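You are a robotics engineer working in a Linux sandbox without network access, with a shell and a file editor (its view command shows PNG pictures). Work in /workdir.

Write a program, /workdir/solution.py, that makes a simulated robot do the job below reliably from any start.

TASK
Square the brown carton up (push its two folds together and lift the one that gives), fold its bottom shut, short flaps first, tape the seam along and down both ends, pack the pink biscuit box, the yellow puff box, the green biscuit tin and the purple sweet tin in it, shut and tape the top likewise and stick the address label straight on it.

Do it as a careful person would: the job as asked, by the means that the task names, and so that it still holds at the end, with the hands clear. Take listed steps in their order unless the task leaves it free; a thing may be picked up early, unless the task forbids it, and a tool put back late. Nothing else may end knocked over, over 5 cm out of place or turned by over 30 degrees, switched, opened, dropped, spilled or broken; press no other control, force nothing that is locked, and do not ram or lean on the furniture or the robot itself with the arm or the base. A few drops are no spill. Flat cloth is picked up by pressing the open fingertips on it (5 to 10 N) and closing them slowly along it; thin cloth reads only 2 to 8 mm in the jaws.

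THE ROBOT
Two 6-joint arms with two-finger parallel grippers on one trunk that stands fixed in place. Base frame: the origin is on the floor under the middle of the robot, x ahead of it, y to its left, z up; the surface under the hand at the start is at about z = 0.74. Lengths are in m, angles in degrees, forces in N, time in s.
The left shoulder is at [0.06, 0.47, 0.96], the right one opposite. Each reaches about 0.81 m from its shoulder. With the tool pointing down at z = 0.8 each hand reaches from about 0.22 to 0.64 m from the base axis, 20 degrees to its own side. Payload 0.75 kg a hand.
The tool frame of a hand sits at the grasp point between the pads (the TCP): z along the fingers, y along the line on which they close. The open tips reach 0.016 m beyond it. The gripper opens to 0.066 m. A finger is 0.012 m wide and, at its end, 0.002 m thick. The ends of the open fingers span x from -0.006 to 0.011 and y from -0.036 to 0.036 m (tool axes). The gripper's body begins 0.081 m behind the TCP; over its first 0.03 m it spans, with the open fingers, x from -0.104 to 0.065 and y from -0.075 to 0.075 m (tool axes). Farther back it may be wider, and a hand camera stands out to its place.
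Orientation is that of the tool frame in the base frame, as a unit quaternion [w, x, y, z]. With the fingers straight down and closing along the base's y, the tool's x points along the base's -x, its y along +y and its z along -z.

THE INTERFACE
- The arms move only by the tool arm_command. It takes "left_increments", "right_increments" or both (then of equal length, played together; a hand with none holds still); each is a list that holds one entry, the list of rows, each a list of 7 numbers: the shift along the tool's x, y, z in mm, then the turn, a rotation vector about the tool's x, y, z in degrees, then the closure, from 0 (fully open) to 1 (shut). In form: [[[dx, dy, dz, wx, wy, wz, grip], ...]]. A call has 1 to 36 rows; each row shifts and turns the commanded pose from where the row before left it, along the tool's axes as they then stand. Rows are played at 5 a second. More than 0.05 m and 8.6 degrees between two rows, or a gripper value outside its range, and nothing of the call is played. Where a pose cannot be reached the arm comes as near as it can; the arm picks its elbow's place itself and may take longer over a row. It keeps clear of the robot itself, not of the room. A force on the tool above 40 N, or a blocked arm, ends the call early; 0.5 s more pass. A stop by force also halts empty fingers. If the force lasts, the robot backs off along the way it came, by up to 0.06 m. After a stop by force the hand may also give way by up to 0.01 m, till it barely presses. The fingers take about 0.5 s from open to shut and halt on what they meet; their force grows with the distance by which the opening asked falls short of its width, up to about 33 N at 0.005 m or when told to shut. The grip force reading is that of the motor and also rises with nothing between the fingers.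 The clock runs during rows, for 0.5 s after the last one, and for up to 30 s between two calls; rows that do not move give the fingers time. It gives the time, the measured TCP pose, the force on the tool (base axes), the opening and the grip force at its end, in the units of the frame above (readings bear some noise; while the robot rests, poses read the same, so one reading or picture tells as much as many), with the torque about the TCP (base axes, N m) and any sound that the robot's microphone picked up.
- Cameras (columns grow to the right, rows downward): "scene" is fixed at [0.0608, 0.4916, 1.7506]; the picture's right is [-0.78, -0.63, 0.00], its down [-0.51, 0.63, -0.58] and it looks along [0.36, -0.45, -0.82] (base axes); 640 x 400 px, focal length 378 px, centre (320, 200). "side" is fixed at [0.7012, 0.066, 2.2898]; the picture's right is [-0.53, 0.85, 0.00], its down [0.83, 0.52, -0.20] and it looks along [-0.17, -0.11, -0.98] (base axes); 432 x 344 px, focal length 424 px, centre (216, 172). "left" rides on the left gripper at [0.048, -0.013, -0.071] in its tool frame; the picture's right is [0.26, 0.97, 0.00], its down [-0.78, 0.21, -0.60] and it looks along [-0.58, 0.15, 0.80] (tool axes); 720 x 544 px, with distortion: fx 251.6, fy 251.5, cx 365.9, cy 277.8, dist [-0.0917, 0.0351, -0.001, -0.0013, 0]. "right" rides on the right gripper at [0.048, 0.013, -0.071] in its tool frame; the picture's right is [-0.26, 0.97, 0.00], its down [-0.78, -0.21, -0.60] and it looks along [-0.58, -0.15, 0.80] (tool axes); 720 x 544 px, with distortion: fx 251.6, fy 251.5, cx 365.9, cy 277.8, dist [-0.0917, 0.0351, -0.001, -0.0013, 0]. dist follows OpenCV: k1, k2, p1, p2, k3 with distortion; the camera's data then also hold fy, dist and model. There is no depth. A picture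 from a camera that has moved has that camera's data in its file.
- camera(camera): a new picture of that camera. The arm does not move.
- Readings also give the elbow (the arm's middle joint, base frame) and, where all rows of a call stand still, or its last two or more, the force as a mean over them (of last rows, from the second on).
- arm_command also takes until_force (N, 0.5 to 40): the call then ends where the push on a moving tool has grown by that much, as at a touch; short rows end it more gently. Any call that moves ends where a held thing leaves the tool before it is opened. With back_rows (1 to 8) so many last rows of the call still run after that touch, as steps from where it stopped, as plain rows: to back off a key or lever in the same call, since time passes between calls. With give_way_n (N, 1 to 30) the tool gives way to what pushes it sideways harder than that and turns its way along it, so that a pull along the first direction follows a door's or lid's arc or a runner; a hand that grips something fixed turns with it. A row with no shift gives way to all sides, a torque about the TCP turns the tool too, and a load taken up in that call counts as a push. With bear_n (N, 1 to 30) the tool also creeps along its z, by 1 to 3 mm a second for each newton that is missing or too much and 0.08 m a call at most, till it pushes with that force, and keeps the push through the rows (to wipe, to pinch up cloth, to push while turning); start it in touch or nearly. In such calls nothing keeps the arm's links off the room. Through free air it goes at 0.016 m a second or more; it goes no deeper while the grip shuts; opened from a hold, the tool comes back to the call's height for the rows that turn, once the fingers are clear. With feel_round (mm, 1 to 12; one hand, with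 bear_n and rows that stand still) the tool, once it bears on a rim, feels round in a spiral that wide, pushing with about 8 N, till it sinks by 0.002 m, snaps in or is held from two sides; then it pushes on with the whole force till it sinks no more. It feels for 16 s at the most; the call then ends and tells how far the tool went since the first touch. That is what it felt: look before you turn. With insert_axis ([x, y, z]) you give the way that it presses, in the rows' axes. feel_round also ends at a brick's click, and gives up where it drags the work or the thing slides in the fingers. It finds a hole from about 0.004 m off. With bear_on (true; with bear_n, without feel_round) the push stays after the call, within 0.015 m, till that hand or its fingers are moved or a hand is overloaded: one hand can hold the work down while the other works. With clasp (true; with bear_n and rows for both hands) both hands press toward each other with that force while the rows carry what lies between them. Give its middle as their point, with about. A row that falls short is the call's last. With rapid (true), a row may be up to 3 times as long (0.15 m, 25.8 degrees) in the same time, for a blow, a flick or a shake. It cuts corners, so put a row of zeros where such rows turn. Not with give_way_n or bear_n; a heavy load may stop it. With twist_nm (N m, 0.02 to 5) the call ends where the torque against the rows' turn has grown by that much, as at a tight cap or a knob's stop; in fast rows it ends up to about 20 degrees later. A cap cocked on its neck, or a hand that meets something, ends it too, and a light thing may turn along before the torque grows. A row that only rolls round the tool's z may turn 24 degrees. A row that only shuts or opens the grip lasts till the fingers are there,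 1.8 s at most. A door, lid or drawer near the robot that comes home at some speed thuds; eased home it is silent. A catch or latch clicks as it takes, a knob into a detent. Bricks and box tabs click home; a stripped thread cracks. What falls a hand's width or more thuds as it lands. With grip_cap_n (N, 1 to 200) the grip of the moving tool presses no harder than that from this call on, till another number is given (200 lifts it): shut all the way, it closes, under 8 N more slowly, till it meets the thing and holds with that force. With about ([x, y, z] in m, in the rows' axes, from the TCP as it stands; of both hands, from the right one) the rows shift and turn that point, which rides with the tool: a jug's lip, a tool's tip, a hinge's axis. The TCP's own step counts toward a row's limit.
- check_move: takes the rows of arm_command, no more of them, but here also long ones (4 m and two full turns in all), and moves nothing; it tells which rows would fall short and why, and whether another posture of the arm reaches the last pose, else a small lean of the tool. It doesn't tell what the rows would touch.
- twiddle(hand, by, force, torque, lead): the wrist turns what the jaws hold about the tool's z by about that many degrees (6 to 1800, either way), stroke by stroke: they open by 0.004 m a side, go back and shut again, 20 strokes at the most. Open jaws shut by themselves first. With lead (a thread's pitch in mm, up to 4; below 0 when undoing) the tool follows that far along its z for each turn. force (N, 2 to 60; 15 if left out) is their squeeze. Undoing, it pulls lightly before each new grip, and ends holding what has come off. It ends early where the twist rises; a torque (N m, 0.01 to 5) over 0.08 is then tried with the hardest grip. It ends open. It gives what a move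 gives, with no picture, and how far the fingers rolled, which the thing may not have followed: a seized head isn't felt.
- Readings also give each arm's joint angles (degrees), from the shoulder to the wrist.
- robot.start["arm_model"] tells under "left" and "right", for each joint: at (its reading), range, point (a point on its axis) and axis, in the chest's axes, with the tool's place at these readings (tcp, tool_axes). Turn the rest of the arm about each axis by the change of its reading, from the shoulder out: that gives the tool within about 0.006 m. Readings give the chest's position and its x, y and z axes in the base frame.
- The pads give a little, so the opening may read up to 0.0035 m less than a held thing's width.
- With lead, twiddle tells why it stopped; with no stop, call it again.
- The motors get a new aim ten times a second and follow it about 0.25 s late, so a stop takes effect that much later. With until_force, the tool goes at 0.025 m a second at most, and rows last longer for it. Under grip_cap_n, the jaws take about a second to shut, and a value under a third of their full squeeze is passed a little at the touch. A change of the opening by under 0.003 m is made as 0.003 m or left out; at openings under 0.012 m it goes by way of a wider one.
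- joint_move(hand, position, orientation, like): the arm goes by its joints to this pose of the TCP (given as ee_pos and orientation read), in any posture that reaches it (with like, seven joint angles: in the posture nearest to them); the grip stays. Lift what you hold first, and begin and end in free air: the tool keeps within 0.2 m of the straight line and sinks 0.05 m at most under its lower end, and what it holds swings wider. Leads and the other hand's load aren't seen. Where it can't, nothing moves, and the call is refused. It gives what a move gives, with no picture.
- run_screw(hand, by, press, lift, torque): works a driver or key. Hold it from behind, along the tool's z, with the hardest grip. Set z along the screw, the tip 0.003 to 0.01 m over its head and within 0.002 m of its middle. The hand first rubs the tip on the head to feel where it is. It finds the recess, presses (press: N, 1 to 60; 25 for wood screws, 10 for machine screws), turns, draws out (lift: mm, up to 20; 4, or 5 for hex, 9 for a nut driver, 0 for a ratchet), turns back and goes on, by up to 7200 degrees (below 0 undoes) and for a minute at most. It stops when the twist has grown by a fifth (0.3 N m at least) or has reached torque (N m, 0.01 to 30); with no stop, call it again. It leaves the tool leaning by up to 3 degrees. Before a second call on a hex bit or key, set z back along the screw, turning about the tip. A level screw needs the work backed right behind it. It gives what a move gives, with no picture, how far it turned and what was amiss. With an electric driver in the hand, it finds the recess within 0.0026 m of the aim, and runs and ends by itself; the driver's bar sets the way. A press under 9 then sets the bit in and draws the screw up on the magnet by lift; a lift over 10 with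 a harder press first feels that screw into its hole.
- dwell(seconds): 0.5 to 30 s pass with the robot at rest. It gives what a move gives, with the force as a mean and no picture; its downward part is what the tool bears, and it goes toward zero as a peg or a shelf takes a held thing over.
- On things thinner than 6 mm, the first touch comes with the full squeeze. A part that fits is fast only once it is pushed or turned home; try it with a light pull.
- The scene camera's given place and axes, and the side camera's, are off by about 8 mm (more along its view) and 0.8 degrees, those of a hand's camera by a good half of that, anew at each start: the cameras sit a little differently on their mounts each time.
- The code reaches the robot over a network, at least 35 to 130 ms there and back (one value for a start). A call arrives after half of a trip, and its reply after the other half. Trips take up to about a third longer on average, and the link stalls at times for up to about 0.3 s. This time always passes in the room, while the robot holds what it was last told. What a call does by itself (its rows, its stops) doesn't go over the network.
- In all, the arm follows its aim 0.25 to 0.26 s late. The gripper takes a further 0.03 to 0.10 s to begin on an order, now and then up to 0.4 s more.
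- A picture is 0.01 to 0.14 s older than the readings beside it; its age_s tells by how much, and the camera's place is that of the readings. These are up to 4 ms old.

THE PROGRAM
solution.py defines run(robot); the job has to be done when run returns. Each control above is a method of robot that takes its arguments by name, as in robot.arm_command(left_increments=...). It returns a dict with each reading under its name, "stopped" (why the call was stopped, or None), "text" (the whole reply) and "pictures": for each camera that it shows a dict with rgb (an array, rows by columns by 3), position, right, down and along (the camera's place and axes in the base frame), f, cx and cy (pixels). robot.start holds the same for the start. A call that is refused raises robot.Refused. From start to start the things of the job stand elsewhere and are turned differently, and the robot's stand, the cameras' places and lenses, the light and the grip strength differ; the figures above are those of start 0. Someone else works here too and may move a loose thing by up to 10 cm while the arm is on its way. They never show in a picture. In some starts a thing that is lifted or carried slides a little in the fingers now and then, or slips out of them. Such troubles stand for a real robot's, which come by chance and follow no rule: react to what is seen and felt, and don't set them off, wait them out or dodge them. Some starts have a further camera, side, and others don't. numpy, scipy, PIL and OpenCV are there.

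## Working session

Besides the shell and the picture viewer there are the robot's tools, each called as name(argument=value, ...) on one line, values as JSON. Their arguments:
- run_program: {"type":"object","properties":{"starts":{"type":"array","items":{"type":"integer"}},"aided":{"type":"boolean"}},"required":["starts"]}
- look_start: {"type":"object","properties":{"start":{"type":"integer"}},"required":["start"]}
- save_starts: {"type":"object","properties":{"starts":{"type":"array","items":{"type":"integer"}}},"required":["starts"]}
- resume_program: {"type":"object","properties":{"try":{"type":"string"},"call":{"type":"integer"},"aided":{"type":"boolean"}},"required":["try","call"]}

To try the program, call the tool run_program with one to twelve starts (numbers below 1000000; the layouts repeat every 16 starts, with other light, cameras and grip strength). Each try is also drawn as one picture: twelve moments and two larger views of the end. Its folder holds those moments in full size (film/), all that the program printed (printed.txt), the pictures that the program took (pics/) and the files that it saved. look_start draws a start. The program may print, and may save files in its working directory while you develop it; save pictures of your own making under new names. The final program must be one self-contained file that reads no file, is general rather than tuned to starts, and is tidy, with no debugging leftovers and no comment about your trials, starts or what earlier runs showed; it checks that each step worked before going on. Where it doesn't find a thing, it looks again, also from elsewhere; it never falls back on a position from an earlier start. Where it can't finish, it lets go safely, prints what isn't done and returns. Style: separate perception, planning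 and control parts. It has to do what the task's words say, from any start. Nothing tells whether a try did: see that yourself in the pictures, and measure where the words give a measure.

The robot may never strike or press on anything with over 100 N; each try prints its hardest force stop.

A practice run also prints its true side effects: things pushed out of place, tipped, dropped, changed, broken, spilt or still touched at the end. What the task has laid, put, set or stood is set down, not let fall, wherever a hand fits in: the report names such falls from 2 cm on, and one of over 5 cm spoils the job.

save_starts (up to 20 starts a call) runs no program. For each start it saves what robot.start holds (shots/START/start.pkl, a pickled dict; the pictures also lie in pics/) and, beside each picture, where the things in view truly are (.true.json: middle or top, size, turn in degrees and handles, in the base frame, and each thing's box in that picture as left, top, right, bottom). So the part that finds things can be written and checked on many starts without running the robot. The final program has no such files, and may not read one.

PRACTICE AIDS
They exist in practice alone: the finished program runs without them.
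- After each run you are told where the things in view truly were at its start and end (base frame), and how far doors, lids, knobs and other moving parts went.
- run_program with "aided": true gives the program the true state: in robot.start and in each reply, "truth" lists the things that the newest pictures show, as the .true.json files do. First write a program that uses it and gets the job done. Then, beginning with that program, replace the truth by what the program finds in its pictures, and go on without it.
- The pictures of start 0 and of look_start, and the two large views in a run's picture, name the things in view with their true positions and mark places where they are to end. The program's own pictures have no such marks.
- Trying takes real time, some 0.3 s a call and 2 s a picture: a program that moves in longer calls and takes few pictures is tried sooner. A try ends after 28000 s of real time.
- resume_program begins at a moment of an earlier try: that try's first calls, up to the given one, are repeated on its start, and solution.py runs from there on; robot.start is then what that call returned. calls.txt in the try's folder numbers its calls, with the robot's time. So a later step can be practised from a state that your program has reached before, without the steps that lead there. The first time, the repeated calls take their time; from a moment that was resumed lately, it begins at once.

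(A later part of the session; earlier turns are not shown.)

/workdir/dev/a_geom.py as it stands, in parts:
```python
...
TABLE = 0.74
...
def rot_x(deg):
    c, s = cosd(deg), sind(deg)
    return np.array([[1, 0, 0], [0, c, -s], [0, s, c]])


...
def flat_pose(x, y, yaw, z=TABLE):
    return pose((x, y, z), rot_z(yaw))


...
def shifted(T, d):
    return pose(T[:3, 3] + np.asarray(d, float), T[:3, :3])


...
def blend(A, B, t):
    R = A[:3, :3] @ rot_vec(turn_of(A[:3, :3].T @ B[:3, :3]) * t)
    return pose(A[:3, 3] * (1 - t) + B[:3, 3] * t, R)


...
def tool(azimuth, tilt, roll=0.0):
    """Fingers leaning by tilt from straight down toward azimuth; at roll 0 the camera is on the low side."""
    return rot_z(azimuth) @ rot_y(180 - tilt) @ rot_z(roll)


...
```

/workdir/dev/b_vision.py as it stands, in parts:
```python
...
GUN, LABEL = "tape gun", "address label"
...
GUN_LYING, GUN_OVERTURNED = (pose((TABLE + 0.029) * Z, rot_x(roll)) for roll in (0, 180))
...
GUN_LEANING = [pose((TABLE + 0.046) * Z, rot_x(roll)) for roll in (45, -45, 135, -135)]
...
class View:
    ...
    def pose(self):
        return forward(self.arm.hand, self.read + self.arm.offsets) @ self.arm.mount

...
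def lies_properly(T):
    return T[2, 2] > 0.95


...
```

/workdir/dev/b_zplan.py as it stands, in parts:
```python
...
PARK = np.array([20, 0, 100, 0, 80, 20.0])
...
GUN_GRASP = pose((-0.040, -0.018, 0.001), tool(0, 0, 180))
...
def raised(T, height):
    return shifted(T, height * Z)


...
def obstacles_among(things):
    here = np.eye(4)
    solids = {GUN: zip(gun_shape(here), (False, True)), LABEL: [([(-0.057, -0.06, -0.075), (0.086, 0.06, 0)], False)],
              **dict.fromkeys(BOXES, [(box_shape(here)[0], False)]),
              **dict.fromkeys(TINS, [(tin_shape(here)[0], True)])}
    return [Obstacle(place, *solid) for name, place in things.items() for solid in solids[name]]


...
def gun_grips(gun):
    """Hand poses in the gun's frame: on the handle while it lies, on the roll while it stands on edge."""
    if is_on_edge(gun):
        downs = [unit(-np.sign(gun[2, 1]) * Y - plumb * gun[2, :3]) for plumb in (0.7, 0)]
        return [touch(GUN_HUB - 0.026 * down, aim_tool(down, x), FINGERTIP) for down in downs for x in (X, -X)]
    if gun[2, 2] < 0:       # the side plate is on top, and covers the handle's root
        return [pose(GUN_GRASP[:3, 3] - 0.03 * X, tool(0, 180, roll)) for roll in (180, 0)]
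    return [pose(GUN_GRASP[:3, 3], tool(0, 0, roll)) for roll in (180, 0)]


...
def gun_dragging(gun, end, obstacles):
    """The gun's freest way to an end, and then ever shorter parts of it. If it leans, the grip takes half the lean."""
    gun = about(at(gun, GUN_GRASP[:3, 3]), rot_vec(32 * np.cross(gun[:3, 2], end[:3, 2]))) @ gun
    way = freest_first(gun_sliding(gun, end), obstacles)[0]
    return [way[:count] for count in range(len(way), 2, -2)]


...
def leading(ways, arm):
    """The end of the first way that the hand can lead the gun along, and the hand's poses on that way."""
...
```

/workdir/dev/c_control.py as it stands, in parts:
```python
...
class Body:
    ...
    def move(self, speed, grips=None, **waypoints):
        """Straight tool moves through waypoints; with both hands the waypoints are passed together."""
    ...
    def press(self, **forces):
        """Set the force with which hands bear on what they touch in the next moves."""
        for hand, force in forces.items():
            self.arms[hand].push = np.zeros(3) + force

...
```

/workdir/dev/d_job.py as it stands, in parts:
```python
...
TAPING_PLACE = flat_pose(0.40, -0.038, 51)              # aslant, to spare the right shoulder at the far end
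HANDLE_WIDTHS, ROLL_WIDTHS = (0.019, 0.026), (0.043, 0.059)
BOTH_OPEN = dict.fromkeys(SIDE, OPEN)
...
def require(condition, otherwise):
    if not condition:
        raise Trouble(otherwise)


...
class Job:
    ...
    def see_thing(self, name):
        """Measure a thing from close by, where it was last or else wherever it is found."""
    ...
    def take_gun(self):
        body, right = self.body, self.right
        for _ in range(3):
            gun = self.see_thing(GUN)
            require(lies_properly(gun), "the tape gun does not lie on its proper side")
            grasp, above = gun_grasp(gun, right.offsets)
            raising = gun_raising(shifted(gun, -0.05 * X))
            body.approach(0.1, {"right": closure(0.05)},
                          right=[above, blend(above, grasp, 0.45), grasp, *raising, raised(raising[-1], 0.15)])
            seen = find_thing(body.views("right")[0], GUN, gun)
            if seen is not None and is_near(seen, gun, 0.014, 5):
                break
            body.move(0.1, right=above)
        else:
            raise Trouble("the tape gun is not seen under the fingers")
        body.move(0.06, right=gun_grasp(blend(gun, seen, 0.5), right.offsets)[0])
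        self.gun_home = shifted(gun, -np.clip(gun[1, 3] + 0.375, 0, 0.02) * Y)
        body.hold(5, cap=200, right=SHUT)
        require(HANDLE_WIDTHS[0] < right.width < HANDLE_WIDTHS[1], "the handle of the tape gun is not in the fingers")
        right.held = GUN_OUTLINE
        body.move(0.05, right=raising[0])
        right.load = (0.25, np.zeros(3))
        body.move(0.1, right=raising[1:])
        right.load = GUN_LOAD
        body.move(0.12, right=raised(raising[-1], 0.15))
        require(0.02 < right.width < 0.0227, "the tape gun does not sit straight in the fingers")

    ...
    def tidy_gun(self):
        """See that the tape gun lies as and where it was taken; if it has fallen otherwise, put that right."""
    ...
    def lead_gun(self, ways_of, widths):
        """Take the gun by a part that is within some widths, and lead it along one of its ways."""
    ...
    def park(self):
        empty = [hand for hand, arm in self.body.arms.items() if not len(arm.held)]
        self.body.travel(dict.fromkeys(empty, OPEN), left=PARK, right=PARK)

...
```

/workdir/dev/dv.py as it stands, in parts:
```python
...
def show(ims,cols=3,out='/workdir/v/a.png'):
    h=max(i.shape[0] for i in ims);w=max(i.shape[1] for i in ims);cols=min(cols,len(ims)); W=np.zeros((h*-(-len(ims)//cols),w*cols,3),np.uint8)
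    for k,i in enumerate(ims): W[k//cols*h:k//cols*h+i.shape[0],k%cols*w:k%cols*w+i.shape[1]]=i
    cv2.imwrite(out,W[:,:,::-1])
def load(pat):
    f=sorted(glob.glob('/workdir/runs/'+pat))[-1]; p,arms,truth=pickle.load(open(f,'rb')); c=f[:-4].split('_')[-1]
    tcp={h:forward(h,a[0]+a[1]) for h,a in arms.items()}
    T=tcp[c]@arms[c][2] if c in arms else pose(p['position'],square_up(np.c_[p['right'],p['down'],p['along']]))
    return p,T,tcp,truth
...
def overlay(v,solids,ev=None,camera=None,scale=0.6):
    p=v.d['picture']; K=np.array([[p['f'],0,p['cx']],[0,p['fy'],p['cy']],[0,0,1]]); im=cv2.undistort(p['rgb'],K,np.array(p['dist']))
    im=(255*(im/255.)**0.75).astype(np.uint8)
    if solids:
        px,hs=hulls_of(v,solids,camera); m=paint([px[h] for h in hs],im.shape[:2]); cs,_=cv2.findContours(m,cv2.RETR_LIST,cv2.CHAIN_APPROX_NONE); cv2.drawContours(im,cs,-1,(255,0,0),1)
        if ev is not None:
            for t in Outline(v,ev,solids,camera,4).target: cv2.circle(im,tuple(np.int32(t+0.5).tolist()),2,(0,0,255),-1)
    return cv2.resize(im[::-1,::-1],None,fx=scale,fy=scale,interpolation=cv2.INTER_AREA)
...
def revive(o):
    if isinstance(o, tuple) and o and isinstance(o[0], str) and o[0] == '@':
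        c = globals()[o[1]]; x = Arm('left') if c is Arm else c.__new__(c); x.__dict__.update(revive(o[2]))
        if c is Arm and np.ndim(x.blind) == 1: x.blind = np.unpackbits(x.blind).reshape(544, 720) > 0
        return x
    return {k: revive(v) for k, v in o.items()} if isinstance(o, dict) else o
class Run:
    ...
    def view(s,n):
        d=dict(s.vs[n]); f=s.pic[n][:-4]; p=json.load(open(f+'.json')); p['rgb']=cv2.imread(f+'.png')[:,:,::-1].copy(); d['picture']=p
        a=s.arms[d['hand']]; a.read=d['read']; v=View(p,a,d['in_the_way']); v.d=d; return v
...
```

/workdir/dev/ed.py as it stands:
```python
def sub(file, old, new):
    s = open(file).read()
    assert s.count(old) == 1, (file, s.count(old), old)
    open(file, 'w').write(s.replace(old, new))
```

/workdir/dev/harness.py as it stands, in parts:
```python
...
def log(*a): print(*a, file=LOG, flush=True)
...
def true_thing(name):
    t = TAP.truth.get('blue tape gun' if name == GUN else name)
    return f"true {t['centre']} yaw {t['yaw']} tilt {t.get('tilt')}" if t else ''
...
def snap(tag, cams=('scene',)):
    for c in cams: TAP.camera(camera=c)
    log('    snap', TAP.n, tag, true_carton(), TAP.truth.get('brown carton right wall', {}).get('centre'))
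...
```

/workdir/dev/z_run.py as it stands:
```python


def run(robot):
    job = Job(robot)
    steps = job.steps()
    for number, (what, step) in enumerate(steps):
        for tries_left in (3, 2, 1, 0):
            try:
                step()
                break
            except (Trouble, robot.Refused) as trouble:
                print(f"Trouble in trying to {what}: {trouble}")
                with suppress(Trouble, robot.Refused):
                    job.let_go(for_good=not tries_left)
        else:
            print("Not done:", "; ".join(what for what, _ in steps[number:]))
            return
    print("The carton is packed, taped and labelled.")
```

resume_program(try="123_start211", call=459, aided=true)

```text
start 211: the program ran to its end; ended at 731 s after 3 calls; force stops 0; side effects: post carton back top is still touched; post carton front top is still touched; picture: runs/124_start211/film.png
truly, at the start (base frame, m): brown carton middle [0.458, 0.082, 0.742], turned -90.0 degrees; pink biscuit box middle [0.492, 0.305, 0.766], turned 55.0 degrees; brown carton inside top [0.416, 0.082, 0.818], turned -90.0 degrees; yellow puff box middle [0.414, 0.36, 0.766], turned 55.0 degrees; green biscuit tin middle [0.555, 0.393, 0.766], turned 55.0 degrees; purple sweet tin middle [0.477, 0.448, 0.766], turned 55.0 degrees; address label middle [0.666, -0.426, 0.815], turned -98.0 degrees; brown carton back bottom flap middle [0.372, -0.068, 0.751], turned to 0.0 degrees (shut 90.0, open 0.0); brown carton front bottom flap middle [0.372, 0.082, 0.742], turned to 0.0 degrees (shut 90.0, open 0.0); brown carton left bottom flap middle [0.376, 0.117, 0.748], turned to 0.0 degrees (shut 90.0, open 0.0); brown carton back wall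 middle [0.458, -0.068, 0.751], turned to 178.0 degrees (shut 90.0, open 0.0); brown carton left wall middle [0.458, 0.117, 0.748], turned to 2.0 degrees (shut 90.0, open 0.0); brown carton right wall middle [0.458, -0.103, 0.744], turned to 2.0 degrees (shut 90.0, open 0.0); order board middle [0.479, 0.369, 0.744], turned 55.0 degrees; brown carton back top flap middle [0.544, -0.068, 0.751], turned to 0.0 degrees (shut 90.0, open 0.0); brown carton front top flap middle [0.545, 0.082, 0.742], turned to 0.0 degrees (shut 90.0, open 0.0)
truly, at the end (base frame, m): brown carton middle [0.453, 0.017, 0.79], turned -42.0 degrees; pink biscuit box middle [0.429, -0.014, 0.765], turned 138.0 degrees; brown carton inside top [0.402, -0.04, 0.748], turned -42.0 degrees; yellow puff box middle [0.38, -0.065, 0.765], turned 138.0 degrees; green biscuit tin middle [0.431, -0.019, 0.802], turned 102.0 degrees; purple sweet tin middle [0.387, -0.065, 0.802], turned 103.0 degrees; address label middle [0.666, -0.426, 0.815], turned -98.0 degrees; brown carton left top flap middle [0.35, 0.008, 0.83], turned to 96.3 degrees (shut 90.0, open 0.0); brown carton front top flap middle [0.427, -0.011, 0.838], turned to 90.5 degrees (shut 90.0, open 0.0); brown carton back top flap middle [0.381, -0.073, 0.838], turned to 90.5 degrees (shut 90.0, open 0.0); brown carton left wall middle [0.321, 0.032, 0.79], turned to 87.5 degrees (shut 90.0, open 0.0); brown carton left bottom flap middle [0.35, 0.008, 0.746], turned to 89.9 degrees (shut 90.0, open 0.0); brown carton back wall middle [0.355, -0.101, 0.79], turned to 92.5 degrees (shut 90.0, open 0.0); brown carton right top flap middle [0.458, -0.092, 0.83], turned to 96.8 degrees (shut 90.0, open 0.0); brown carton front bottom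 flap middle [0.427, -0.011, 0.742], turned to 90.2 degrees (shut 90.0, open 0.0); brown carton back bottom flap middle [0.381, -0.073, 0.742], turned to 90.2 degrees (shut 90.0, open 0.0)
truly, parts that move: brown carton back bottom flap turns from 90 (shut) to 0 (open) degrees: 0 at the start, -0.4 to 90.5 on the way, 90.2 at the end; brown carton front bottom flap turns from 90 (shut) to 0 (open) degrees: 0 at the start, -0.5 to 90.5 on the way, 90.2 at the end; brown carton left bottom flap turns from 90 (shut) to 0 (open) degrees: 0 at the start, 0 to 163.2 on the way, 89.9 at the end; brown carton back wall turns from 90 (shut) to 0 (open) degrees: 178 at the start, 45 to 178 on the way, 92.5 at the end; brown carton left wall turns from 90 (shut) to 0 (open) degrees: 2 at the start, 2 to 135 on the way, 87.5 at the end; brown carton right wall turns from 90 (shut) to 0 (open) degrees: 2 at the start, 2 to 135 on the way, 87.5 at the end; brown carton back top flap turns from 90 (shut) to 0 (open) degrees: 0 at the start, -72.1 to 90.5 on the way, 90.5 at the end; brown carton front top flap turns from 90 (shut) to 0 (open) degrees: 0 at the start, -70.3 to 90.5 on the way, 90.5 at the end
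EXC
```

```bash
cd /workdir/dev; W=150 ./lg | grep -v snap | head -40
```

```text
124_start211/
 thing 462 tape gun (([ 0.466, -0.402, 0.769]), 11, [0, 1]) 
 > lead_gun call 462 t=731
 TROUBLE 462 the tape gun lies out of reach [('lead_gun', 1768), ('leading', 1079)]
 462 l p [ 0.369 -0.005 0.857] err [ 0.6 -0.3 0.9] F [-0.6, -0.2, 13.6] w 0.0651
 462 r p [ 0.457 -0.416 0.943] err [ 0.9 -0.6 -1.7] F [-4.2, -1.1, -0.6] w 0.0661
Traceback (most recent call last):
 File "solution.py", line 2187, in run
 if EXPERIMENT: EXPERIMENT(JOB)
 ~~~~~~~~~~^^^^^
 File "solution.py", line 2208, in EXPERIMENT
 File "solution.py", line 2128, in g
 try: return f(s, *a, **k)
 ~^^^^^^^^^^^^
 File "solution.py", line 1768, in lead_gun
 end, poses = leading(ways_of(self.things[GUN]), self.right)
 ~~~~~~~^^^^^^^^^^^^^^^^^^^^^^^^^^^^^^^^^^^^^^^
 File "solution.py", line 1079, in leading
 raise Trouble("the tape gun lies out of reach")
<run_path>.Trouble: the tape gun lies out of reach

end 462 731.4 mid [ 0.404 -0.042 0.79 ] yaw 48.0 tilt 90 bbf=90 btf=90 fbf=90 ftf=90 lbf=90 ltf=96 lw=88 rtf=97 
```

```bash
cd /workdir/dev; cat > q28.py <<'EOF'
exec(open('dv.py').read())
j=revive(pickle.load(open('/workdir/runs/123_start211/state_459.pkl','rb'))[2]); arm=j.body.arms['right']; arm.aim=PARK; L=j.things[LABEL]; home=flat_pose(0.465,-0.40,10,0)@GUN_LYING
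obst=[j.body.obstacles["carton"], *obstacles_among({LABEL: L})]; turning=flat_pose(home[0, 3] / 2 + 0.19, -0.35, 10, 0) @ GUN_OVERTURNED
for x,y in ((0.59,-0.38),(0.52,-0.25),(0.4,-0.25)):
  for rest in [GUN_LYING,GUN_OVERTURNED]+GUN_LEANING:
    s=''
    for yaw in range(-180,180,30):
        g=flat_pose(x,y,yaw,0)@rest; place=home if g[2,2]>0 else turning; ways=gun_dragging(g,place,obst)
        try: e,p=leading(ways,arm); s+=f'{len(p):3d}'
        except Trouble: s+='  -'
    print(x,y,rest[2,1:3].round(1),s)
EOF
python3 q28.py
```

```text
0.59 -0.38 [0. 1.]  13 13 13 13 13 13 13 13 13 13 13 13
0.59 -0.38 [ 0. -1.]  13 13 13 13 13 13 13 13 13 13 13 13
0.59 -0.38 [0.7 0.7]  13 11 13 13 13 13 13 13 13 13 13 13
0.59 -0.38 [-0.7  0.7]  11 13 13 13 13 13 13 13 13 13 13 13
0.59 -0.38 [ 0.7 -0.7]   9 13 13 13 13 13 13 13 13 13 13 13
0.59 -0.38 [-0.7 -0.7]  13 13 13 13 13 13 13 13 13 13 13 13
0.52 -0.25 [0. 1.]  13 11 13 13 13 13 13 13 13 13 13 13
0.52 -0.25 [ 0. -1.]  13 13 13 13 13 13 13 13 13 13 13 13
0.52 -0.25 [0.7 0.7]  13 11 13 13 13 13 13 13 13 13 13 13
0.52 -0.25 [-0.7  0.7]  11 13 13 13 13 13 13 13 13 13 13 13
0.52 -0.25 [ 0.7 -0.7]  11 13 13 13 13 13 13 13 13 13 13 13
0.52 -0.25 [-0.7 -0.7]  13 13 13 13 13 13 13 13 13 13 13 13
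0.4 -0.25 [0. 1.]  13 11 13 13 13 13 13 13 13 13 13 13
0.4 -0.25 [ 0. -1.]  13 13 13 13 13 13 13 13 13 13 13 13
0.4 -0.25 [0.7 0.7]  13 11 11 13 13 13 13 13 13 13 13 13
0.4 -0.25 [-0.7  0.7]  11 13 13 13 13 13 13 13 13 13 13 13
0.4 -0.25 [ 0.7 -0.7]  11 13 13 13 13 13 13 13 13 13 13 13
0.4 -0.25 [-0.7 -0.7]  13 13 13 13 13 13 13 13 13 13 13 13
```

```bash
cd /workdir/dev; cat > x11.py <<'EOF'
RESUME='/workdir/runs/123_start211/state_459.pkl'
def EXPERIMENT(j):
    j.body.press(left=0); j.body.move(0.1,left=raised(j.left.goal,0.1)); j.park()
    gun=j.see_thing(GUN); j.gun_home=gun; L=j.things[LABEL]
    end=flat_pose(L[0,3]-0.072,L[1,3]+0.04,-95,0)@pose((TABLE+0.05)*Z,rot_x(52)); mid=flat_pose(L[0,3]-0.15,L[1,3]+0.04,-95,0)@GUN_LYING
    j.lead_gun(partial(gun_dragging,end=mid,obstacles=obstacles_among({LABEL:L})),HANDLE_WIDTHS); j.see_thing(GUN)
    j.lead_gun(lambda g:[[*(blend(g,shifted(end,-0.015*X),t) for t in np.linspace(0,1,6)),end]],HANDLE_WIDTHS); snap('staged'); log(true_thing(GUN))
    j.park(); j.tidy_gun(); snap('end'); log(true_thing(GUN))
EOF
./mk x11.py
```

```text
(no output)
```

resume_program(try="123_start211", call=459, aided=true)

```text
start 211: the program ran to its end; ended at 799 s after 31 calls; force stops 0; side effects: post gun is still touched; picture: runs/125_start211/film.png
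truly, at the start (base frame, m): brown carton middle [0.458, 0.082, 0.742], turned -90.0 degrees; pink biscuit box middle [0.492, 0.305, 0.766], turned 55.0 degrees; brown carton inside top [0.416, 0.082, 0.818], turned -90.0 degrees; yellow puff box middle [0.414, 0.36, 0.766], turned 55.0 degrees; green biscuit tin middle [0.555, 0.393, 0.766], turned 55.0 degrees; purple sweet tin middle [0.477, 0.448, 0.766], turned 55.0 degrees; address label middle [0.666, -0.426, 0.815], turned -98.0 degrees; brown carton back bottom flap middle [0.372, -0.068, 0.751], turned to 0.0 degrees (shut 90.0, open 0.0); brown carton front bottom flap middle [0.372, 0.082, 0.742], turned to 0.0 degrees (shut 90.0, open 0.0); brown carton left bottom flap middle [0.376, 0.117, 0.748], turned to 0.0 degrees (shut 90.0, open 0.0); brown carton back wall middle [0.458, -0.068, 0.751], turned to 178.0 degrees (shut 90.0, open 0.0); brown carton left wall middle [0.458, 0.117, 0.748], turned to 2.0 degrees (shut 90.0, open 0.0); brown carton right wall middle [0.458, -0.103, 0.744], turned to 2.0 degrees (shut 90.0, open 0.0); order board middle [0.479, 0.369, 0.744], turned 55.0 degrees; brown carton back top flap middle [0.544, -0.068, 0.751], turned to 0.0 degrees (shut 90.0, open 0.0); brown carton front top flap middle [0.545, 0.082, 0.742], turned to 0.0 degrees (shut 90.0, open 0.0)
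truly, at the end (base frame, m): brown carton middle [0.453, 0.017, 0.79], turned -42.0 degrees; green biscuit tin middle [0.431, -0.019, 0.802], turned 102.0 degrees; address label middle [0.666, -0.426, 0.815], turned -98.0 degrees; blue tape gun middle [0.581, -0.381, 0.788], turned -107.0 degrees; label feeder middle [0.692, -0.429, 0.777], turned -98.0 degrees; brown carton right wall middle [0.488, -0.116, 0.79], turned to 87.5 degrees (shut 90.0, open 0.0); order board middle [0.479, 0.369, 0.744], turned 55.0 degrees; brown carton right top flap middle [0.458, -0.092, 0.83], turned to 96.8 degrees (shut 90.0, open 0.0); carton leaflet middle [0.883, -0.423, 0.873], turned -89.0 degrees; brown carton back wall middle [0.355, -0.101, 0.79], turned to 92.5 degrees (shut 90.0, open 0.0); brown carton back top flap middle [0.375, -0.08, 0.863], turned to 49.6 degrees (shut 90.0, open 0.0); brown carton front top flap middle [0.433, -0.004, 0.863], turned to 49.7 degrees (shut 90.0, open 0.0); brown carton left top flap middle [0.35, 0.008, 0.83], turned to 96.3 degrees (shut 90.0, open 0.0); brown carton left wall middle [0.321, 0.032, 0.79], turned to 87.5 degrees (shut 90.0, open 0.0)
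truly, parts that move: brown carton back bottom flap turns from 90 (shut) to 0 (open) degrees: 0 at the start, 0 to 0 on the way, 0 at the end; brown carton front bottom flap turns from 90 (shut) to 0 (open) degrees: 0 at the start, 0 to 0 on the way, 0 at the end; brown carton left bottom flap turns from 90 (shut) to 0 (open) degrees: 0 at the start, 0 to 0 on the way, 0 at the end; brown carton back wall turns from 90 (shut) to 0 (open) degrees: 178 at the start, 92.5 to 178 on the way, 92.5 at the end; brown carton left wall turns from 90 (shut) to 0 (open) degrees: 2 at the start, 2 to 87.5 on the way, 87.5 at the end; brown carton right wall turns from 90 (shut) to 0 (open) degrees: 2 at the start, 2 to 87.5 on the way, 87.5 at the end; brown carton back top flap turns from 90 (shut) to 0 (open) degrees: 0 at the start, 0 to 90.4 on the way, 49.6 at the end; brown carton front top flap turns from 90 (shut) to 0 (open) degrees: 0 at the start, 0 to 90.5 on the way, 49.7 at the end
EXC
```

```bash
cd /workdir/dev; W=150 ./lg | grep -v snap | head -30
```

```text
125_start211/
 > park call 460 t=730
 thing 464 tape gun (([ 0.465, -0.402, 0.769]), 11, [0, 1]) true [0.456, -0.408, 0.769] yaw 10.0 tilt 0
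 > lead_gun call 464 t=735
 thing 474 tape gun (([ 0.524, -0.374, 0.769]), -96, [0, 1]) true [0.517, -0.379, 0.769] yaw -96.0 tilt 0
 > lead_gun call 474 t=761
true [0.588, -0.383, 0.788] yaw -102.0 tilt 52
 > park call 482 t=781
 > tidy_gun call 483 t=785
 thing 486 tape gun (([ 0.596, -0.378, 0.786]), -101, [1, 1]) true [0.588, -0.383, 0.788] yaw -102.0 tilt 52
 > lead_gun call 486 t=788
 TROUBLE 490 the tape gun is not in the fingers [('lead_gun', 1773), ('require', 1398)]
 490 l p [0.393 0.349 1.009] err [-1.5 0.4 1.2] F [0.0, 0.4, -0.2] w 0.0658
 490 r p [ 0.591 -0.333 0.775] err [1.2 2.8 1. ] F [-1.9, -0.8, 3.8] w 0.0403
Traceback (most recent call last):
 File "solution.py", line 2187, in run
 if EXPERIMENT: EXPERIMENT(JOB)
 ~~~~~~~~~~^^^^^
 File "solution.py", line 2211, in EXPERIMENT
 File "solution.py", line 2128, in g
 try: return f(s, *a, **k)
 ~^^^^^^^^^^^^
 File "solution.py", line 1757, in tidy_gun
 self.lead_gun(partial(gun_dragging, end=place, obstacles=obstacles), HANDLE_WIDTHS)
 ~~~~~~~~~~~~~^^^^^^^^^^^^^^^^^^^^^^^^^^^^^^^^^^^^^^^^^^^^^^^^^^^^^^^^^^^^^^^^^^^^^^
 File "solution.py", line 2128, in g
 try: return f(s, *a, **k)
 ~^^^^^^^^^^^^
 File "solution.py", line 1773, in lead_gun
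```

```bash
cd /workdir/dev; python3 - <<'EOF'
from ed import sub
B,P,D='b_vision.py','b_zplan.py','d_job.py'
sub(P,'''    if gun[2, 2] < 0:       # the side plate is on top, and covers the handle's root
        return [pose(GUN_GRASP[:3, 3] - 0.03 * X, tool(0, 180, roll)) for roll in (180, 0)]
    return [pose(GUN_GRASP[:3, 3], tool(0, 0, roll)) for roll in (180, 0)]
''','''    past_plate = 0 if lies_properly(gun) else 0.03
    return [pose(GUN_GRASP[:3, 3] - past_plate * X, tool(0, 180 * (gun[2, 2] < 0), roll)) for roll in (180, 0)]
''')
sub(D,'''HANDLE_WIDTHS, ROLL_WIDTHS = (0.019, 0.026), (0.043, 0.059)''','''HANDLE_WIDTHS, ROLL_WIDTHS = (0.019, 0.034), (0.043, 0.059)''')
sub(D,'''require(HANDLE_WIDTHS[0] < right.width < HANDLE_WIDTHS[1], "the handle''','''require(0.019 < right.width < 0.026, "the handle''')
EOF
cat > x11.py <<'EOF'
RESUME='/workdir/runs/125_start211/state_483.pkl'
def EXPERIMENT(j):
    j.tidy_gun(); snap('end'); log(true_thing(GUN)); j.park()
EOF
./mk x11.py; tail -3 /workdir/runs/125_start211/calls.txt
```

```text
488 796.0 s arm_command
489 797.6 s arm_command
490 799.4 s arm_command
```

resume_program(try="125_start211", call=483, aided=true)

```text
start 211: the program ran to its end; ended at 820 s after 16 calls; force stops 0; side effects: none; picture: runs/126_start211/film.png
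truly, at the start (base frame, m): brown carton middle [0.458, 0.082, 0.742], turned -90.0 degrees; pink biscuit box middle [0.492, 0.305, 0.766], turned 55.0 degrees; brown carton inside top [0.416, 0.082, 0.818], turned -90.0 degrees; yellow puff box middle [0.414, 0.36, 0.766], turned 55.0 degrees; green biscuit tin middle [0.555, 0.393, 0.766], turned 55.0 degrees; purple sweet tin middle [0.477, 0.448, 0.766], turned 55.0 degrees; address label middle [0.666, -0.426, 0.815], turned -98.0 degrees; brown carton back bottom flap middle [0.372, -0.068, 0.751], turned to 0.0 degrees (shut 90.0, open 0.0); brown carton front bottom flap middle [0.372, 0.082, 0.742], turned to 0.0 degrees (shut 90.0, open 0.0); brown carton left bottom flap middle [0.376, 0.117, 0.748], turned to 0.0 degrees (shut 90.0, open 0.0); brown carton back wall middle [0.458, -0.068, 0.751], turned to 178.0 degrees (shut 90.0, open 0.0); brown carton left wall middle [0.458, 0.117, 0.748], turned to 2.0 degrees (shut 90.0, open 0.0); brown carton right wall middle [0.458, -0.103, 0.744], turned to 2.0 degrees (shut 90.0, open 0.0); order board middle [0.479, 0.369, 0.744], turned 55.0 degrees; brown carton back top flap middle [0.544, -0.068, 0.751], turned to 0.0 degrees (shut 90.0, open 0.0); brown carton front top flap middle [0.545, 0.082, 0.742], turned to 0.0 degrees (shut 90.0, open 0.0)
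truly, at the end (base frame, m): brown carton middle [0.453, 0.017, 0.79], turned -42.0 degrees; green biscuit tin middle [0.431, -0.019, 0.802], turned 102.0 degrees; address label middle [0.671, -0.426, 0.828], turned -98.0 degrees; blue tape gun middle [0.465, -0.402, 0.769], turned 11.0 degrees; order board middle [0.479, 0.369, 0.744], turned 55.0 degrees; brown carton back top flap middle [0.375, -0.08, 0.863], turned to 49.6 degrees (shut 90.0, open 0.0); brown carton right top flap middle [0.458, -0.092, 0.83], turned to 96.8 degrees (shut 90.0, open 0.0); brown carton back wall middle [0.355, -0.101, 0.79], turned to 92.5 degrees (shut 90.0, open 0.0); brown carton right wall middle [0.488, -0.116, 0.79], turned to 87.5 degrees (shut 90.0, open 0.0); brown carton front top flap middle [0.433, -0.004, 0.863], turned to 49.7 degrees (shut 90.0, open 0.0); brown carton left top flap middle [0.35, 0.008, 0.83], turned to 96.3 degrees (shut 90.0, open 0.0); brown carton left wall middle [0.321, 0.032, 0.79], turned to 87.5 degrees (shut 90.0, open 0.0); label feeder middle [0.692, -0.429, 0.777], turned -98.0 degrees
truly, parts that move: brown carton back bottom flap turns from 90 (shut) to 0 (open) degrees: 0 at the start, 0 to 0 on the way, 0 at the end; brown carton front bottom flap turns from 90 (shut) to 0 (open) degrees: 0 at the start, 0 to 0 on the way, 0 at the end; brown carton left bottom flap turns from 90 (shut) to 0 (open) degrees: 0 at the start, 0 to 0 on the way, 0 at the end; brown carton back wall turns from 90 (shut) to 0 (open) degrees: 178 at the start, 92.5 to 178 on the way, 92.5 at the end; brown carton left wall turns from 90 (shut) to 0 (open) degrees: 2 at the start, 2 to 87.5 on the way, 87.5 at the end; brown carton right wall turns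 from 90 (shut) to 0 (open) degrees: 2 at the start, 2 to 87.5 on the way, 87.5 at the end; brown carton back top flap turns from 90 (shut) to 0 (open) degrees: 0 at the start, 0 to 90.4 on the way, 49.6 at the end; brown carton front top flap turns from 90 (shut) to 0 (open) degrees: 0 at the start, 0 to 90.5 on the way, 49.7 at the end
```

```bash
cd /workdir/dev; W=150 ./lg | grep -v snap | head -20
```

```text
126_start211/
 > tidy_gun call 483 t=785
 thing 486 tape gun (([ 0.596, -0.378, 0.786]), -101, [1, 1]) true [0.588, -0.383, 0.788] yaw -102.0 tilt 52
 > lead_gun call 486 t=788
 thing 497 tape gun (([ 0.473, -0.397, 0.769]), 12, [0, 1]) true [0.465, -0.402, 0.769] yaw 11.0 tilt 0
true [0.465, -0.402, 0.769] yaw 11.0 tilt 0
 > park call 498 t=816
end 499 820.4 mid [ 0.404 -0.042 0.79 ] yaw 48.0 tilt 90 btf=50 ftf=50 ltf=96 lw=88 rbf=90 rtf=97 
```

```bash
cd /workdir/dev; rm -f /workdir/v/a.png; python3 - <<'EOF'
exec(open('dv.py').read())
R=Run('126'); ims=[]
for n in (486,497):
    v=R.view(n); im=overlay(v,[],scale=1.0); ims.append(im[100:420,150:600]); print(R.vs[n]['truth']['address label'])
show(ims,2)
EOF
```

```text
{'name': 'address label', 'centre': [0.672, -0.426, 0.829], 'size': [0.076, 0.114, 0.0], 'yaw': -98.0, 'tilt': 0, 'foot_top_z': [0.815, 0.843], 'at': 787.6}
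{'name': 'address label', 'centre': [0.671, -0.426, 0.828], 'size': [0.076, 0.114, 0.0], 'yaw': -98.0, 'tilt': 0, 'foot_top_z': [0.815, 0.842], 'at': 816.1}
```

View /workdir/v/a.png

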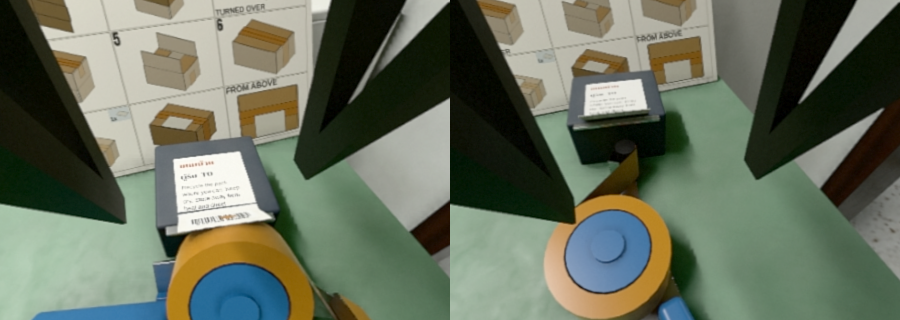

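```bash
cd /workdir/dev; awk 'length>120 {print FILENAME":"FNR": "$0}' a_geom.py b_vision.py b_zplan.py c_control.py d_job.py z_run.py; ./mk 'ROLLER_LOG=False'
```

```text
(no output)
```

run_program(starts=[217,218,219,221,222,223,227,230,226,236])

```text
start 217: the program ran to its end; ended at 936 s after 538 calls; force stops 0; side effects: none; picture: runs/127_start217/film.png
truly, at the start (base frame, m): brown carton middle [0.401, 0.11, 0.742], turned -117.0 degrees; pink biscuit box middle [0.434, 0.437, 0.766], turned 173.0 degrees; brown carton inside top [0.363, 0.129, 0.818], turned -117.0 degrees; yellow puff box middle [0.423, 0.341, 0.766], turned 173.0 degrees; green biscuit tin middle [0.327, 0.449, 0.766], turned 173.0 degrees; purple sweet tin middle [0.316, 0.354, 0.766], turned 173.0 degrees; address label middle [0.565, -0.326, 0.815], turned -85.0 degrees; brown carton back bottom flap middle [0.256, 0.015, 0.751], turned to 0.0 degrees (shut 90.0, open 0.0); brown carton back wall middle [0.333, -0.024, 0.751], turned to 178.0 degrees (shut 90.0, open 0.0); brown carton back top flap middle [0.41, -0.063, 0.751], turned to 0.0 degrees (shut 90.0, open 0.0); brown carton front bottom flap middle [0.324, 0.149, 0.742], turned to 0.0 degrees (shut 90.0, open 0.0); brown carton left bottom flap middle [0.343, 0.178, 0.748], turned to 0.0 degrees (shut 90.0, open 0.0); brown carton left wall middle [0.417, 0.141, 0.748], turned to 2.0 degrees (shut 90.0, open 0.0); brown carton front top flap middle [0.478, 0.071, 0.742], turned to 0.0 degrees (shut 90.0, open 0.0); order board middle [0.384, 0.394, 0.744], turned 173.0 degrees; brown carton left top flap middle [0.49, 0.104, 0.748], turned to 0.0 degrees (shut 90.0, open 0.0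)
truly, at the end (base frame, m): brown carton middle [0.447, 0.017, 0.79], turned -41.0 degrees; pink biscuit box middle [0.426, -0.018, 0.765], turned 139.0 degrees; yellow puff box middle [0.377, -0.067, 0.765], turned 140.0 degrees; green biscuit tin middle [0.425, -0.019, 0.802], turned -137.0 degrees; purple sweet tin middle [0.384, -0.064, 0.802], turned -137.0 degrees; address label middle [0.38, -0.062, 0.84], turned 51.0 degrees; blue tape gun middle [0.355, -0.378, 0.769], turned 9.0 degrees; order board middle [0.384, 0.394, 0.744], turned 173.0 degrees; label feeder middle [0.591, -0.323, 0.777], turned -85.0 degrees; brown carton right top flap middle [0.455, -0.093, 0.829], turned to 97.8 degrees (shut 90.0, open 0.0); brown carton back top flap middle [0.377, -0.075, 0.838], turned to 90.5 degrees (shut 90.0, open 0.0); brown carton back wall middle [0.352, -0.104, 0.79], turned to 92.6 degrees (shut 90.0, open 0.0); brown carton right wall middle [0.485, -0.116, 0.79], turned to 87.4 degrees (shut 90.0, open 0.0); brown carton front top flap middle [0.422, -0.012, 0.838], turned to 90.5 degrees (shut 90.0, open 0.0); brown carton back bottom flap middle [0.377, -0.075, 0.742], turned to 90.0 degrees (shut 90.0, open 0.0); brown carton left top flap middle [0.344, 0.006, 0.829], turned to 97.7 degrees (shut 90.0, open 0.0)
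truly, parts that move: brown carton back bottom flap turns from 90 (shut) to 0 (open) degrees: 0 at the start, 0 to 90.6 on the way, 90 at the end; brown carton back wall turns from 90 (shut) to 0 (open) degrees: 178 at the start, 45 to 178 on the way, 92.6 at the end; brown carton back top flap turns from 90 (shut) to 0 (open) degrees: 0 at the start, -70.9 to 90.5 on the way, 90.5 at the end; brown carton front bottom flap turns from 90 (shut) to 0 (open) degrees: 0 at the start, 0 to 90.5 on the way, 90 at the end; brown carton left bottom flap turns from 90 (shut) to 0 (open) degrees: 0 at the start, -0.6 to 164.9 on the way, 89.7 at the end; brown carton left wall turns from 90 (shut) to 0 (open) degrees: 2 at the start, 2 to 135 on the way, 87.4 at the end; brown carton front top flap turns from 90 (shut) to 0 (open) degrees: 0 at the start, -69.1 to 90.5 on the way, 90.5 at the end; brown carton left top flap turns from 90 (shut) to 0 (open) degrees: 0 at the start, 0 to 168.4 on the way, 97.7 at the end
The carton is packed, taped and labelled.

start 218: the program ran to its end; ended at 897 s after 564 calls; force stops 0; side effects: none; picture: runs/127_start218/film.png
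truly, at the start (base frame, m): brown carton middle [0.45, 0.045, 0.742], turned -90.0 degrees; pink biscuit box middle [0.356, 0.342, 0.766], turned -11.0 degrees; brown carton inside top [0.407, 0.045, 0.818], turned -90.0 degrees; yellow puff box middle [0.374, 0.437, 0.766], turned -11.0 degrees; green biscuit tin middle [0.462, 0.322, 0.766], turned -11.0 degrees; purple sweet tin middle [0.48, 0.416, 0.766], turned -11.0 degrees; address label middle [0.654, -0.345, 0.815], turned -90.0 degrees; order board middle [0.409, 0.381, 0.744], turned -11.0 degrees; brown carton back bottom flap middle [0.363, -0.105, 0.751], turned to 0.0 degrees (shut 90.0, open 0.0); brown carton front bottom flap middle [0.363, 0.045, 0.742], turned to 0.0 degrees (shut 90.0, open 0.0); brown carton left bottom flap middle [0.367, 0.08, 0.748], turned to 0.0 degrees (shut 90.0, open 0.0); brown carton back wall middle [0.45, -0.105, 0.751], turned to 178.0 degrees (shut 90.0, open 0.0); brown carton left wall middle [0.45, 0.08, 0.748], turned to 2.0 degrees (shut 90.0, open 0.0); brown carton back top flap middle [0.536, -0.105, 0.751], turned to 0.0 degrees (shut 90.0, open 0.0); brown carton front top flap middle [0.536, 0.045, 0.742], turned to 0.0 degrees (shut 90.0, open 0.0); brown carton left top flap middle [0.532, 0.08, 0.748], turned to 0.0 degrees (shut 90.0, open 0.0)
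truly, at the end (base frame, m): brown carton middle [0.45, 0.02, 0.79], turned -39.0 degrees; pink biscuit box middle [0.428, -0.015, 0.765], turned -39.0 degrees; brown carton inside top [0.401, -0.04, 0.748], turned -39.0 degrees; yellow puff box middle [0.383, -0.068, 0.765], turned -40.0 degrees; green biscuit tin middle [0.429, -0.018, 0.802], turned 38.0 degrees; purple sweet tin middle [0.388, -0.066, 0.802], turned 40.0 degrees; address label middle [0.383, -0.063, 0.84], turned 51.0 degrees; blue tape gun middle [0.46, -0.373, 0.769], turned 9.0 degrees; order board middle [0.409, 0.381, 0.744], turned -11.0 degrees; brown carton right top flap middle [0.46, -0.09, 0.83], turned to 96.1 degrees (shut 90.0, open 0.0); brown carton back top flap middle [0.381, -0.074, 0.838], turned to 90.4 degrees (shut 90.0, open 0.0); brown carton back wall middle [0.357, -0.103, 0.79], turned to 92.5 degrees (shut 90.0, open 0.0); brown carton right wall middle [0.49, -0.113, 0.79], turned to 87.5 degrees (shut 90.0, open 0.0); label feeder middle [0.68, -0.345, 0.777], turned -90.0 degrees; brown carton front top flap middle [0.425, -0.01, 0.838], turned to 90.4 degrees (shut 90.0, open 0.0); brown carton back bottom flap middle [0.381, -0.074, 0.742], turned to 90.0 degrees (shut 90.0, open 0.0)
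truly, parts that move: brown carton back bottom flap turns from 90 (shut) to 0 (open) degrees: 0 at the start, -0.7 to 90.5 on the way, 90 at the end; brown carton front bottom flap turns from 90 (shut) to 0 (open) degrees: 0 at the start, -1.1 to 90.5 on the way, 90 at the end; brown carton left bottom flap turns from 90 (shut) to 0 (open) degrees: 0 at the start, -0.1 to 167.2 on the way, 89.7 at the end; brown carton back wall turns from 90 (shut) to 0 (open) degrees: 178 at the start, 45 to 178 on the way, 92.5 at the end; brown carton left wall turns from 90 (shut) to 0 (open) degrees: 2 at the start, 2 to 135 on the way, 87.5 at the end; brown carton back top flap turns from 90 (shut) to 0 (open) degrees: 0 at the start, -71.1 to 90.5 on the way, 90.4 at the end; brown carton front top flap turns from 90 (shut) to 0 (open) degrees: 0 at the start, -68.1 to 90.4 on the way, 90.4 at the end; brown carton left top flap turns from 90 (shut) to 0 (open) degrees: 0 at the start, 0 to 165.1 on the way, 94.9 at the end
Trouble in trying to pack the purple sweet tin: stopped in row 5 (left hand): the held thing left the tool; the commanded pose is now the measured one
The carton is packed, taped and labelled.

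start 219: the program ran to its end; ended at 894 s after 547 calls; force stops 0; side effects: none; picture: runs/127_start219/film.png
truly, at the start (base frame, m): brown carton middle [0.397, -0.093, 0.742], turned -82.0 degrees; pink biscuit box middle [0.44, 0.286, 0.766], turned 80.0 degrees; brown carton inside top [0.355, -0.098, 0.818], turned -82.0 degrees; yellow puff box middle [0.346, 0.304, 0.766], turned 80.0 degrees; green biscuit tin middle [0.46, 0.392, 0.766], turned 80.0 degrees; purple sweet tin middle [0.365, 0.41, 0.766], turned 80.0 degrees; address label middle [0.575, -0.398, 0.815], turned -90.0 degrees; order board middle [0.401, 0.339, 0.744], turned 80.0 degrees; brown carton left bottom flap middle [0.31, -0.069, 0.748], turned to 0.0 degrees (shut 90.0, open 0.0); brown carton left wall middle [0.392, -0.058, 0.748], turned to 2.0 degrees (shut 90.0, open 0.0); brown carton front bottom flap middle [0.311, -0.104, 0.742], turned to 0.0 degrees (shut 90.0, open 0.0); brown carton left top flap middle [0.474, -0.047, 0.748], turned to 0.0 degrees (shut 90.0, open 0.0); brown carton back bottom flap middle [0.332, -0.253, 0.751], turned to 0.0 degrees (shut 90.0, open 0.0); brown carton front top flap middle [0.482, -0.081, 0.742], turned to 0.0 degrees (shut 90.0, open 0.0); brown carton back wall middle [0.417, -0.241, 0.751], turned to 178.0 degrees (shut 90.0, open 0.0); brown carton back top flap middle [0.503, -0.229, 0.751], turned to 0.0 degrees (shut 90.0, open 0.0)
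truly, at the end (base frame, m): brown carton middle [0.451, 0.018, 0.79], turned -39.0 degrees; pink biscuit box middle [0.426, -0.015, 0.765], turned 141.0 degrees; brown carton inside top [0.403, -0.042, 0.748], turned -39.0 degrees; yellow puff box middle [0.385, -0.071, 0.765], turned 141.0 degrees; green biscuit tin middle [0.43, -0.023, 0.802], turned 129.0 degrees; address label middle [0.387, -0.065, 0.84], turned 51.0 degrees; order board middle [0.401, 0.339, 0.744], turned 80.0 degrees; blue tape gun middle [0.369, -0.469, 0.769], turned 11.0 degrees; label feeder middle [0.601, -0.398, 0.777], turned -90.0 degrees; brown carton right top flap middle [0.462, -0.091, 0.831], turned to 94.9 degrees (shut 90.0, open 0.0); brown carton back top flap middle [0.383, -0.076, 0.838], turned to 90.4 degrees (shut 90.0, open 0.0); brown carton back wall middle [0.359, -0.106, 0.79], turned to 92.5 degrees (shut 90.0, open 0.0); brown carton right wall middle [0.492, -0.114, 0.79], turned to 87.5 degrees (shut 90.0, open 0.0); brown carton front top flap middle [0.427, -0.012, 0.838], turned to 90.4 degrees (shut 90.0, open 0.0); brown carton back bottom flap middle [0.383, -0.076, 0.742], turned to 90.0 degrees (shut 90.0, open 0.0); brown carton left top flap middle [0.349, 0.003, 0.832], turned to 93.7 degrees (shut 90.0, open 0.0)
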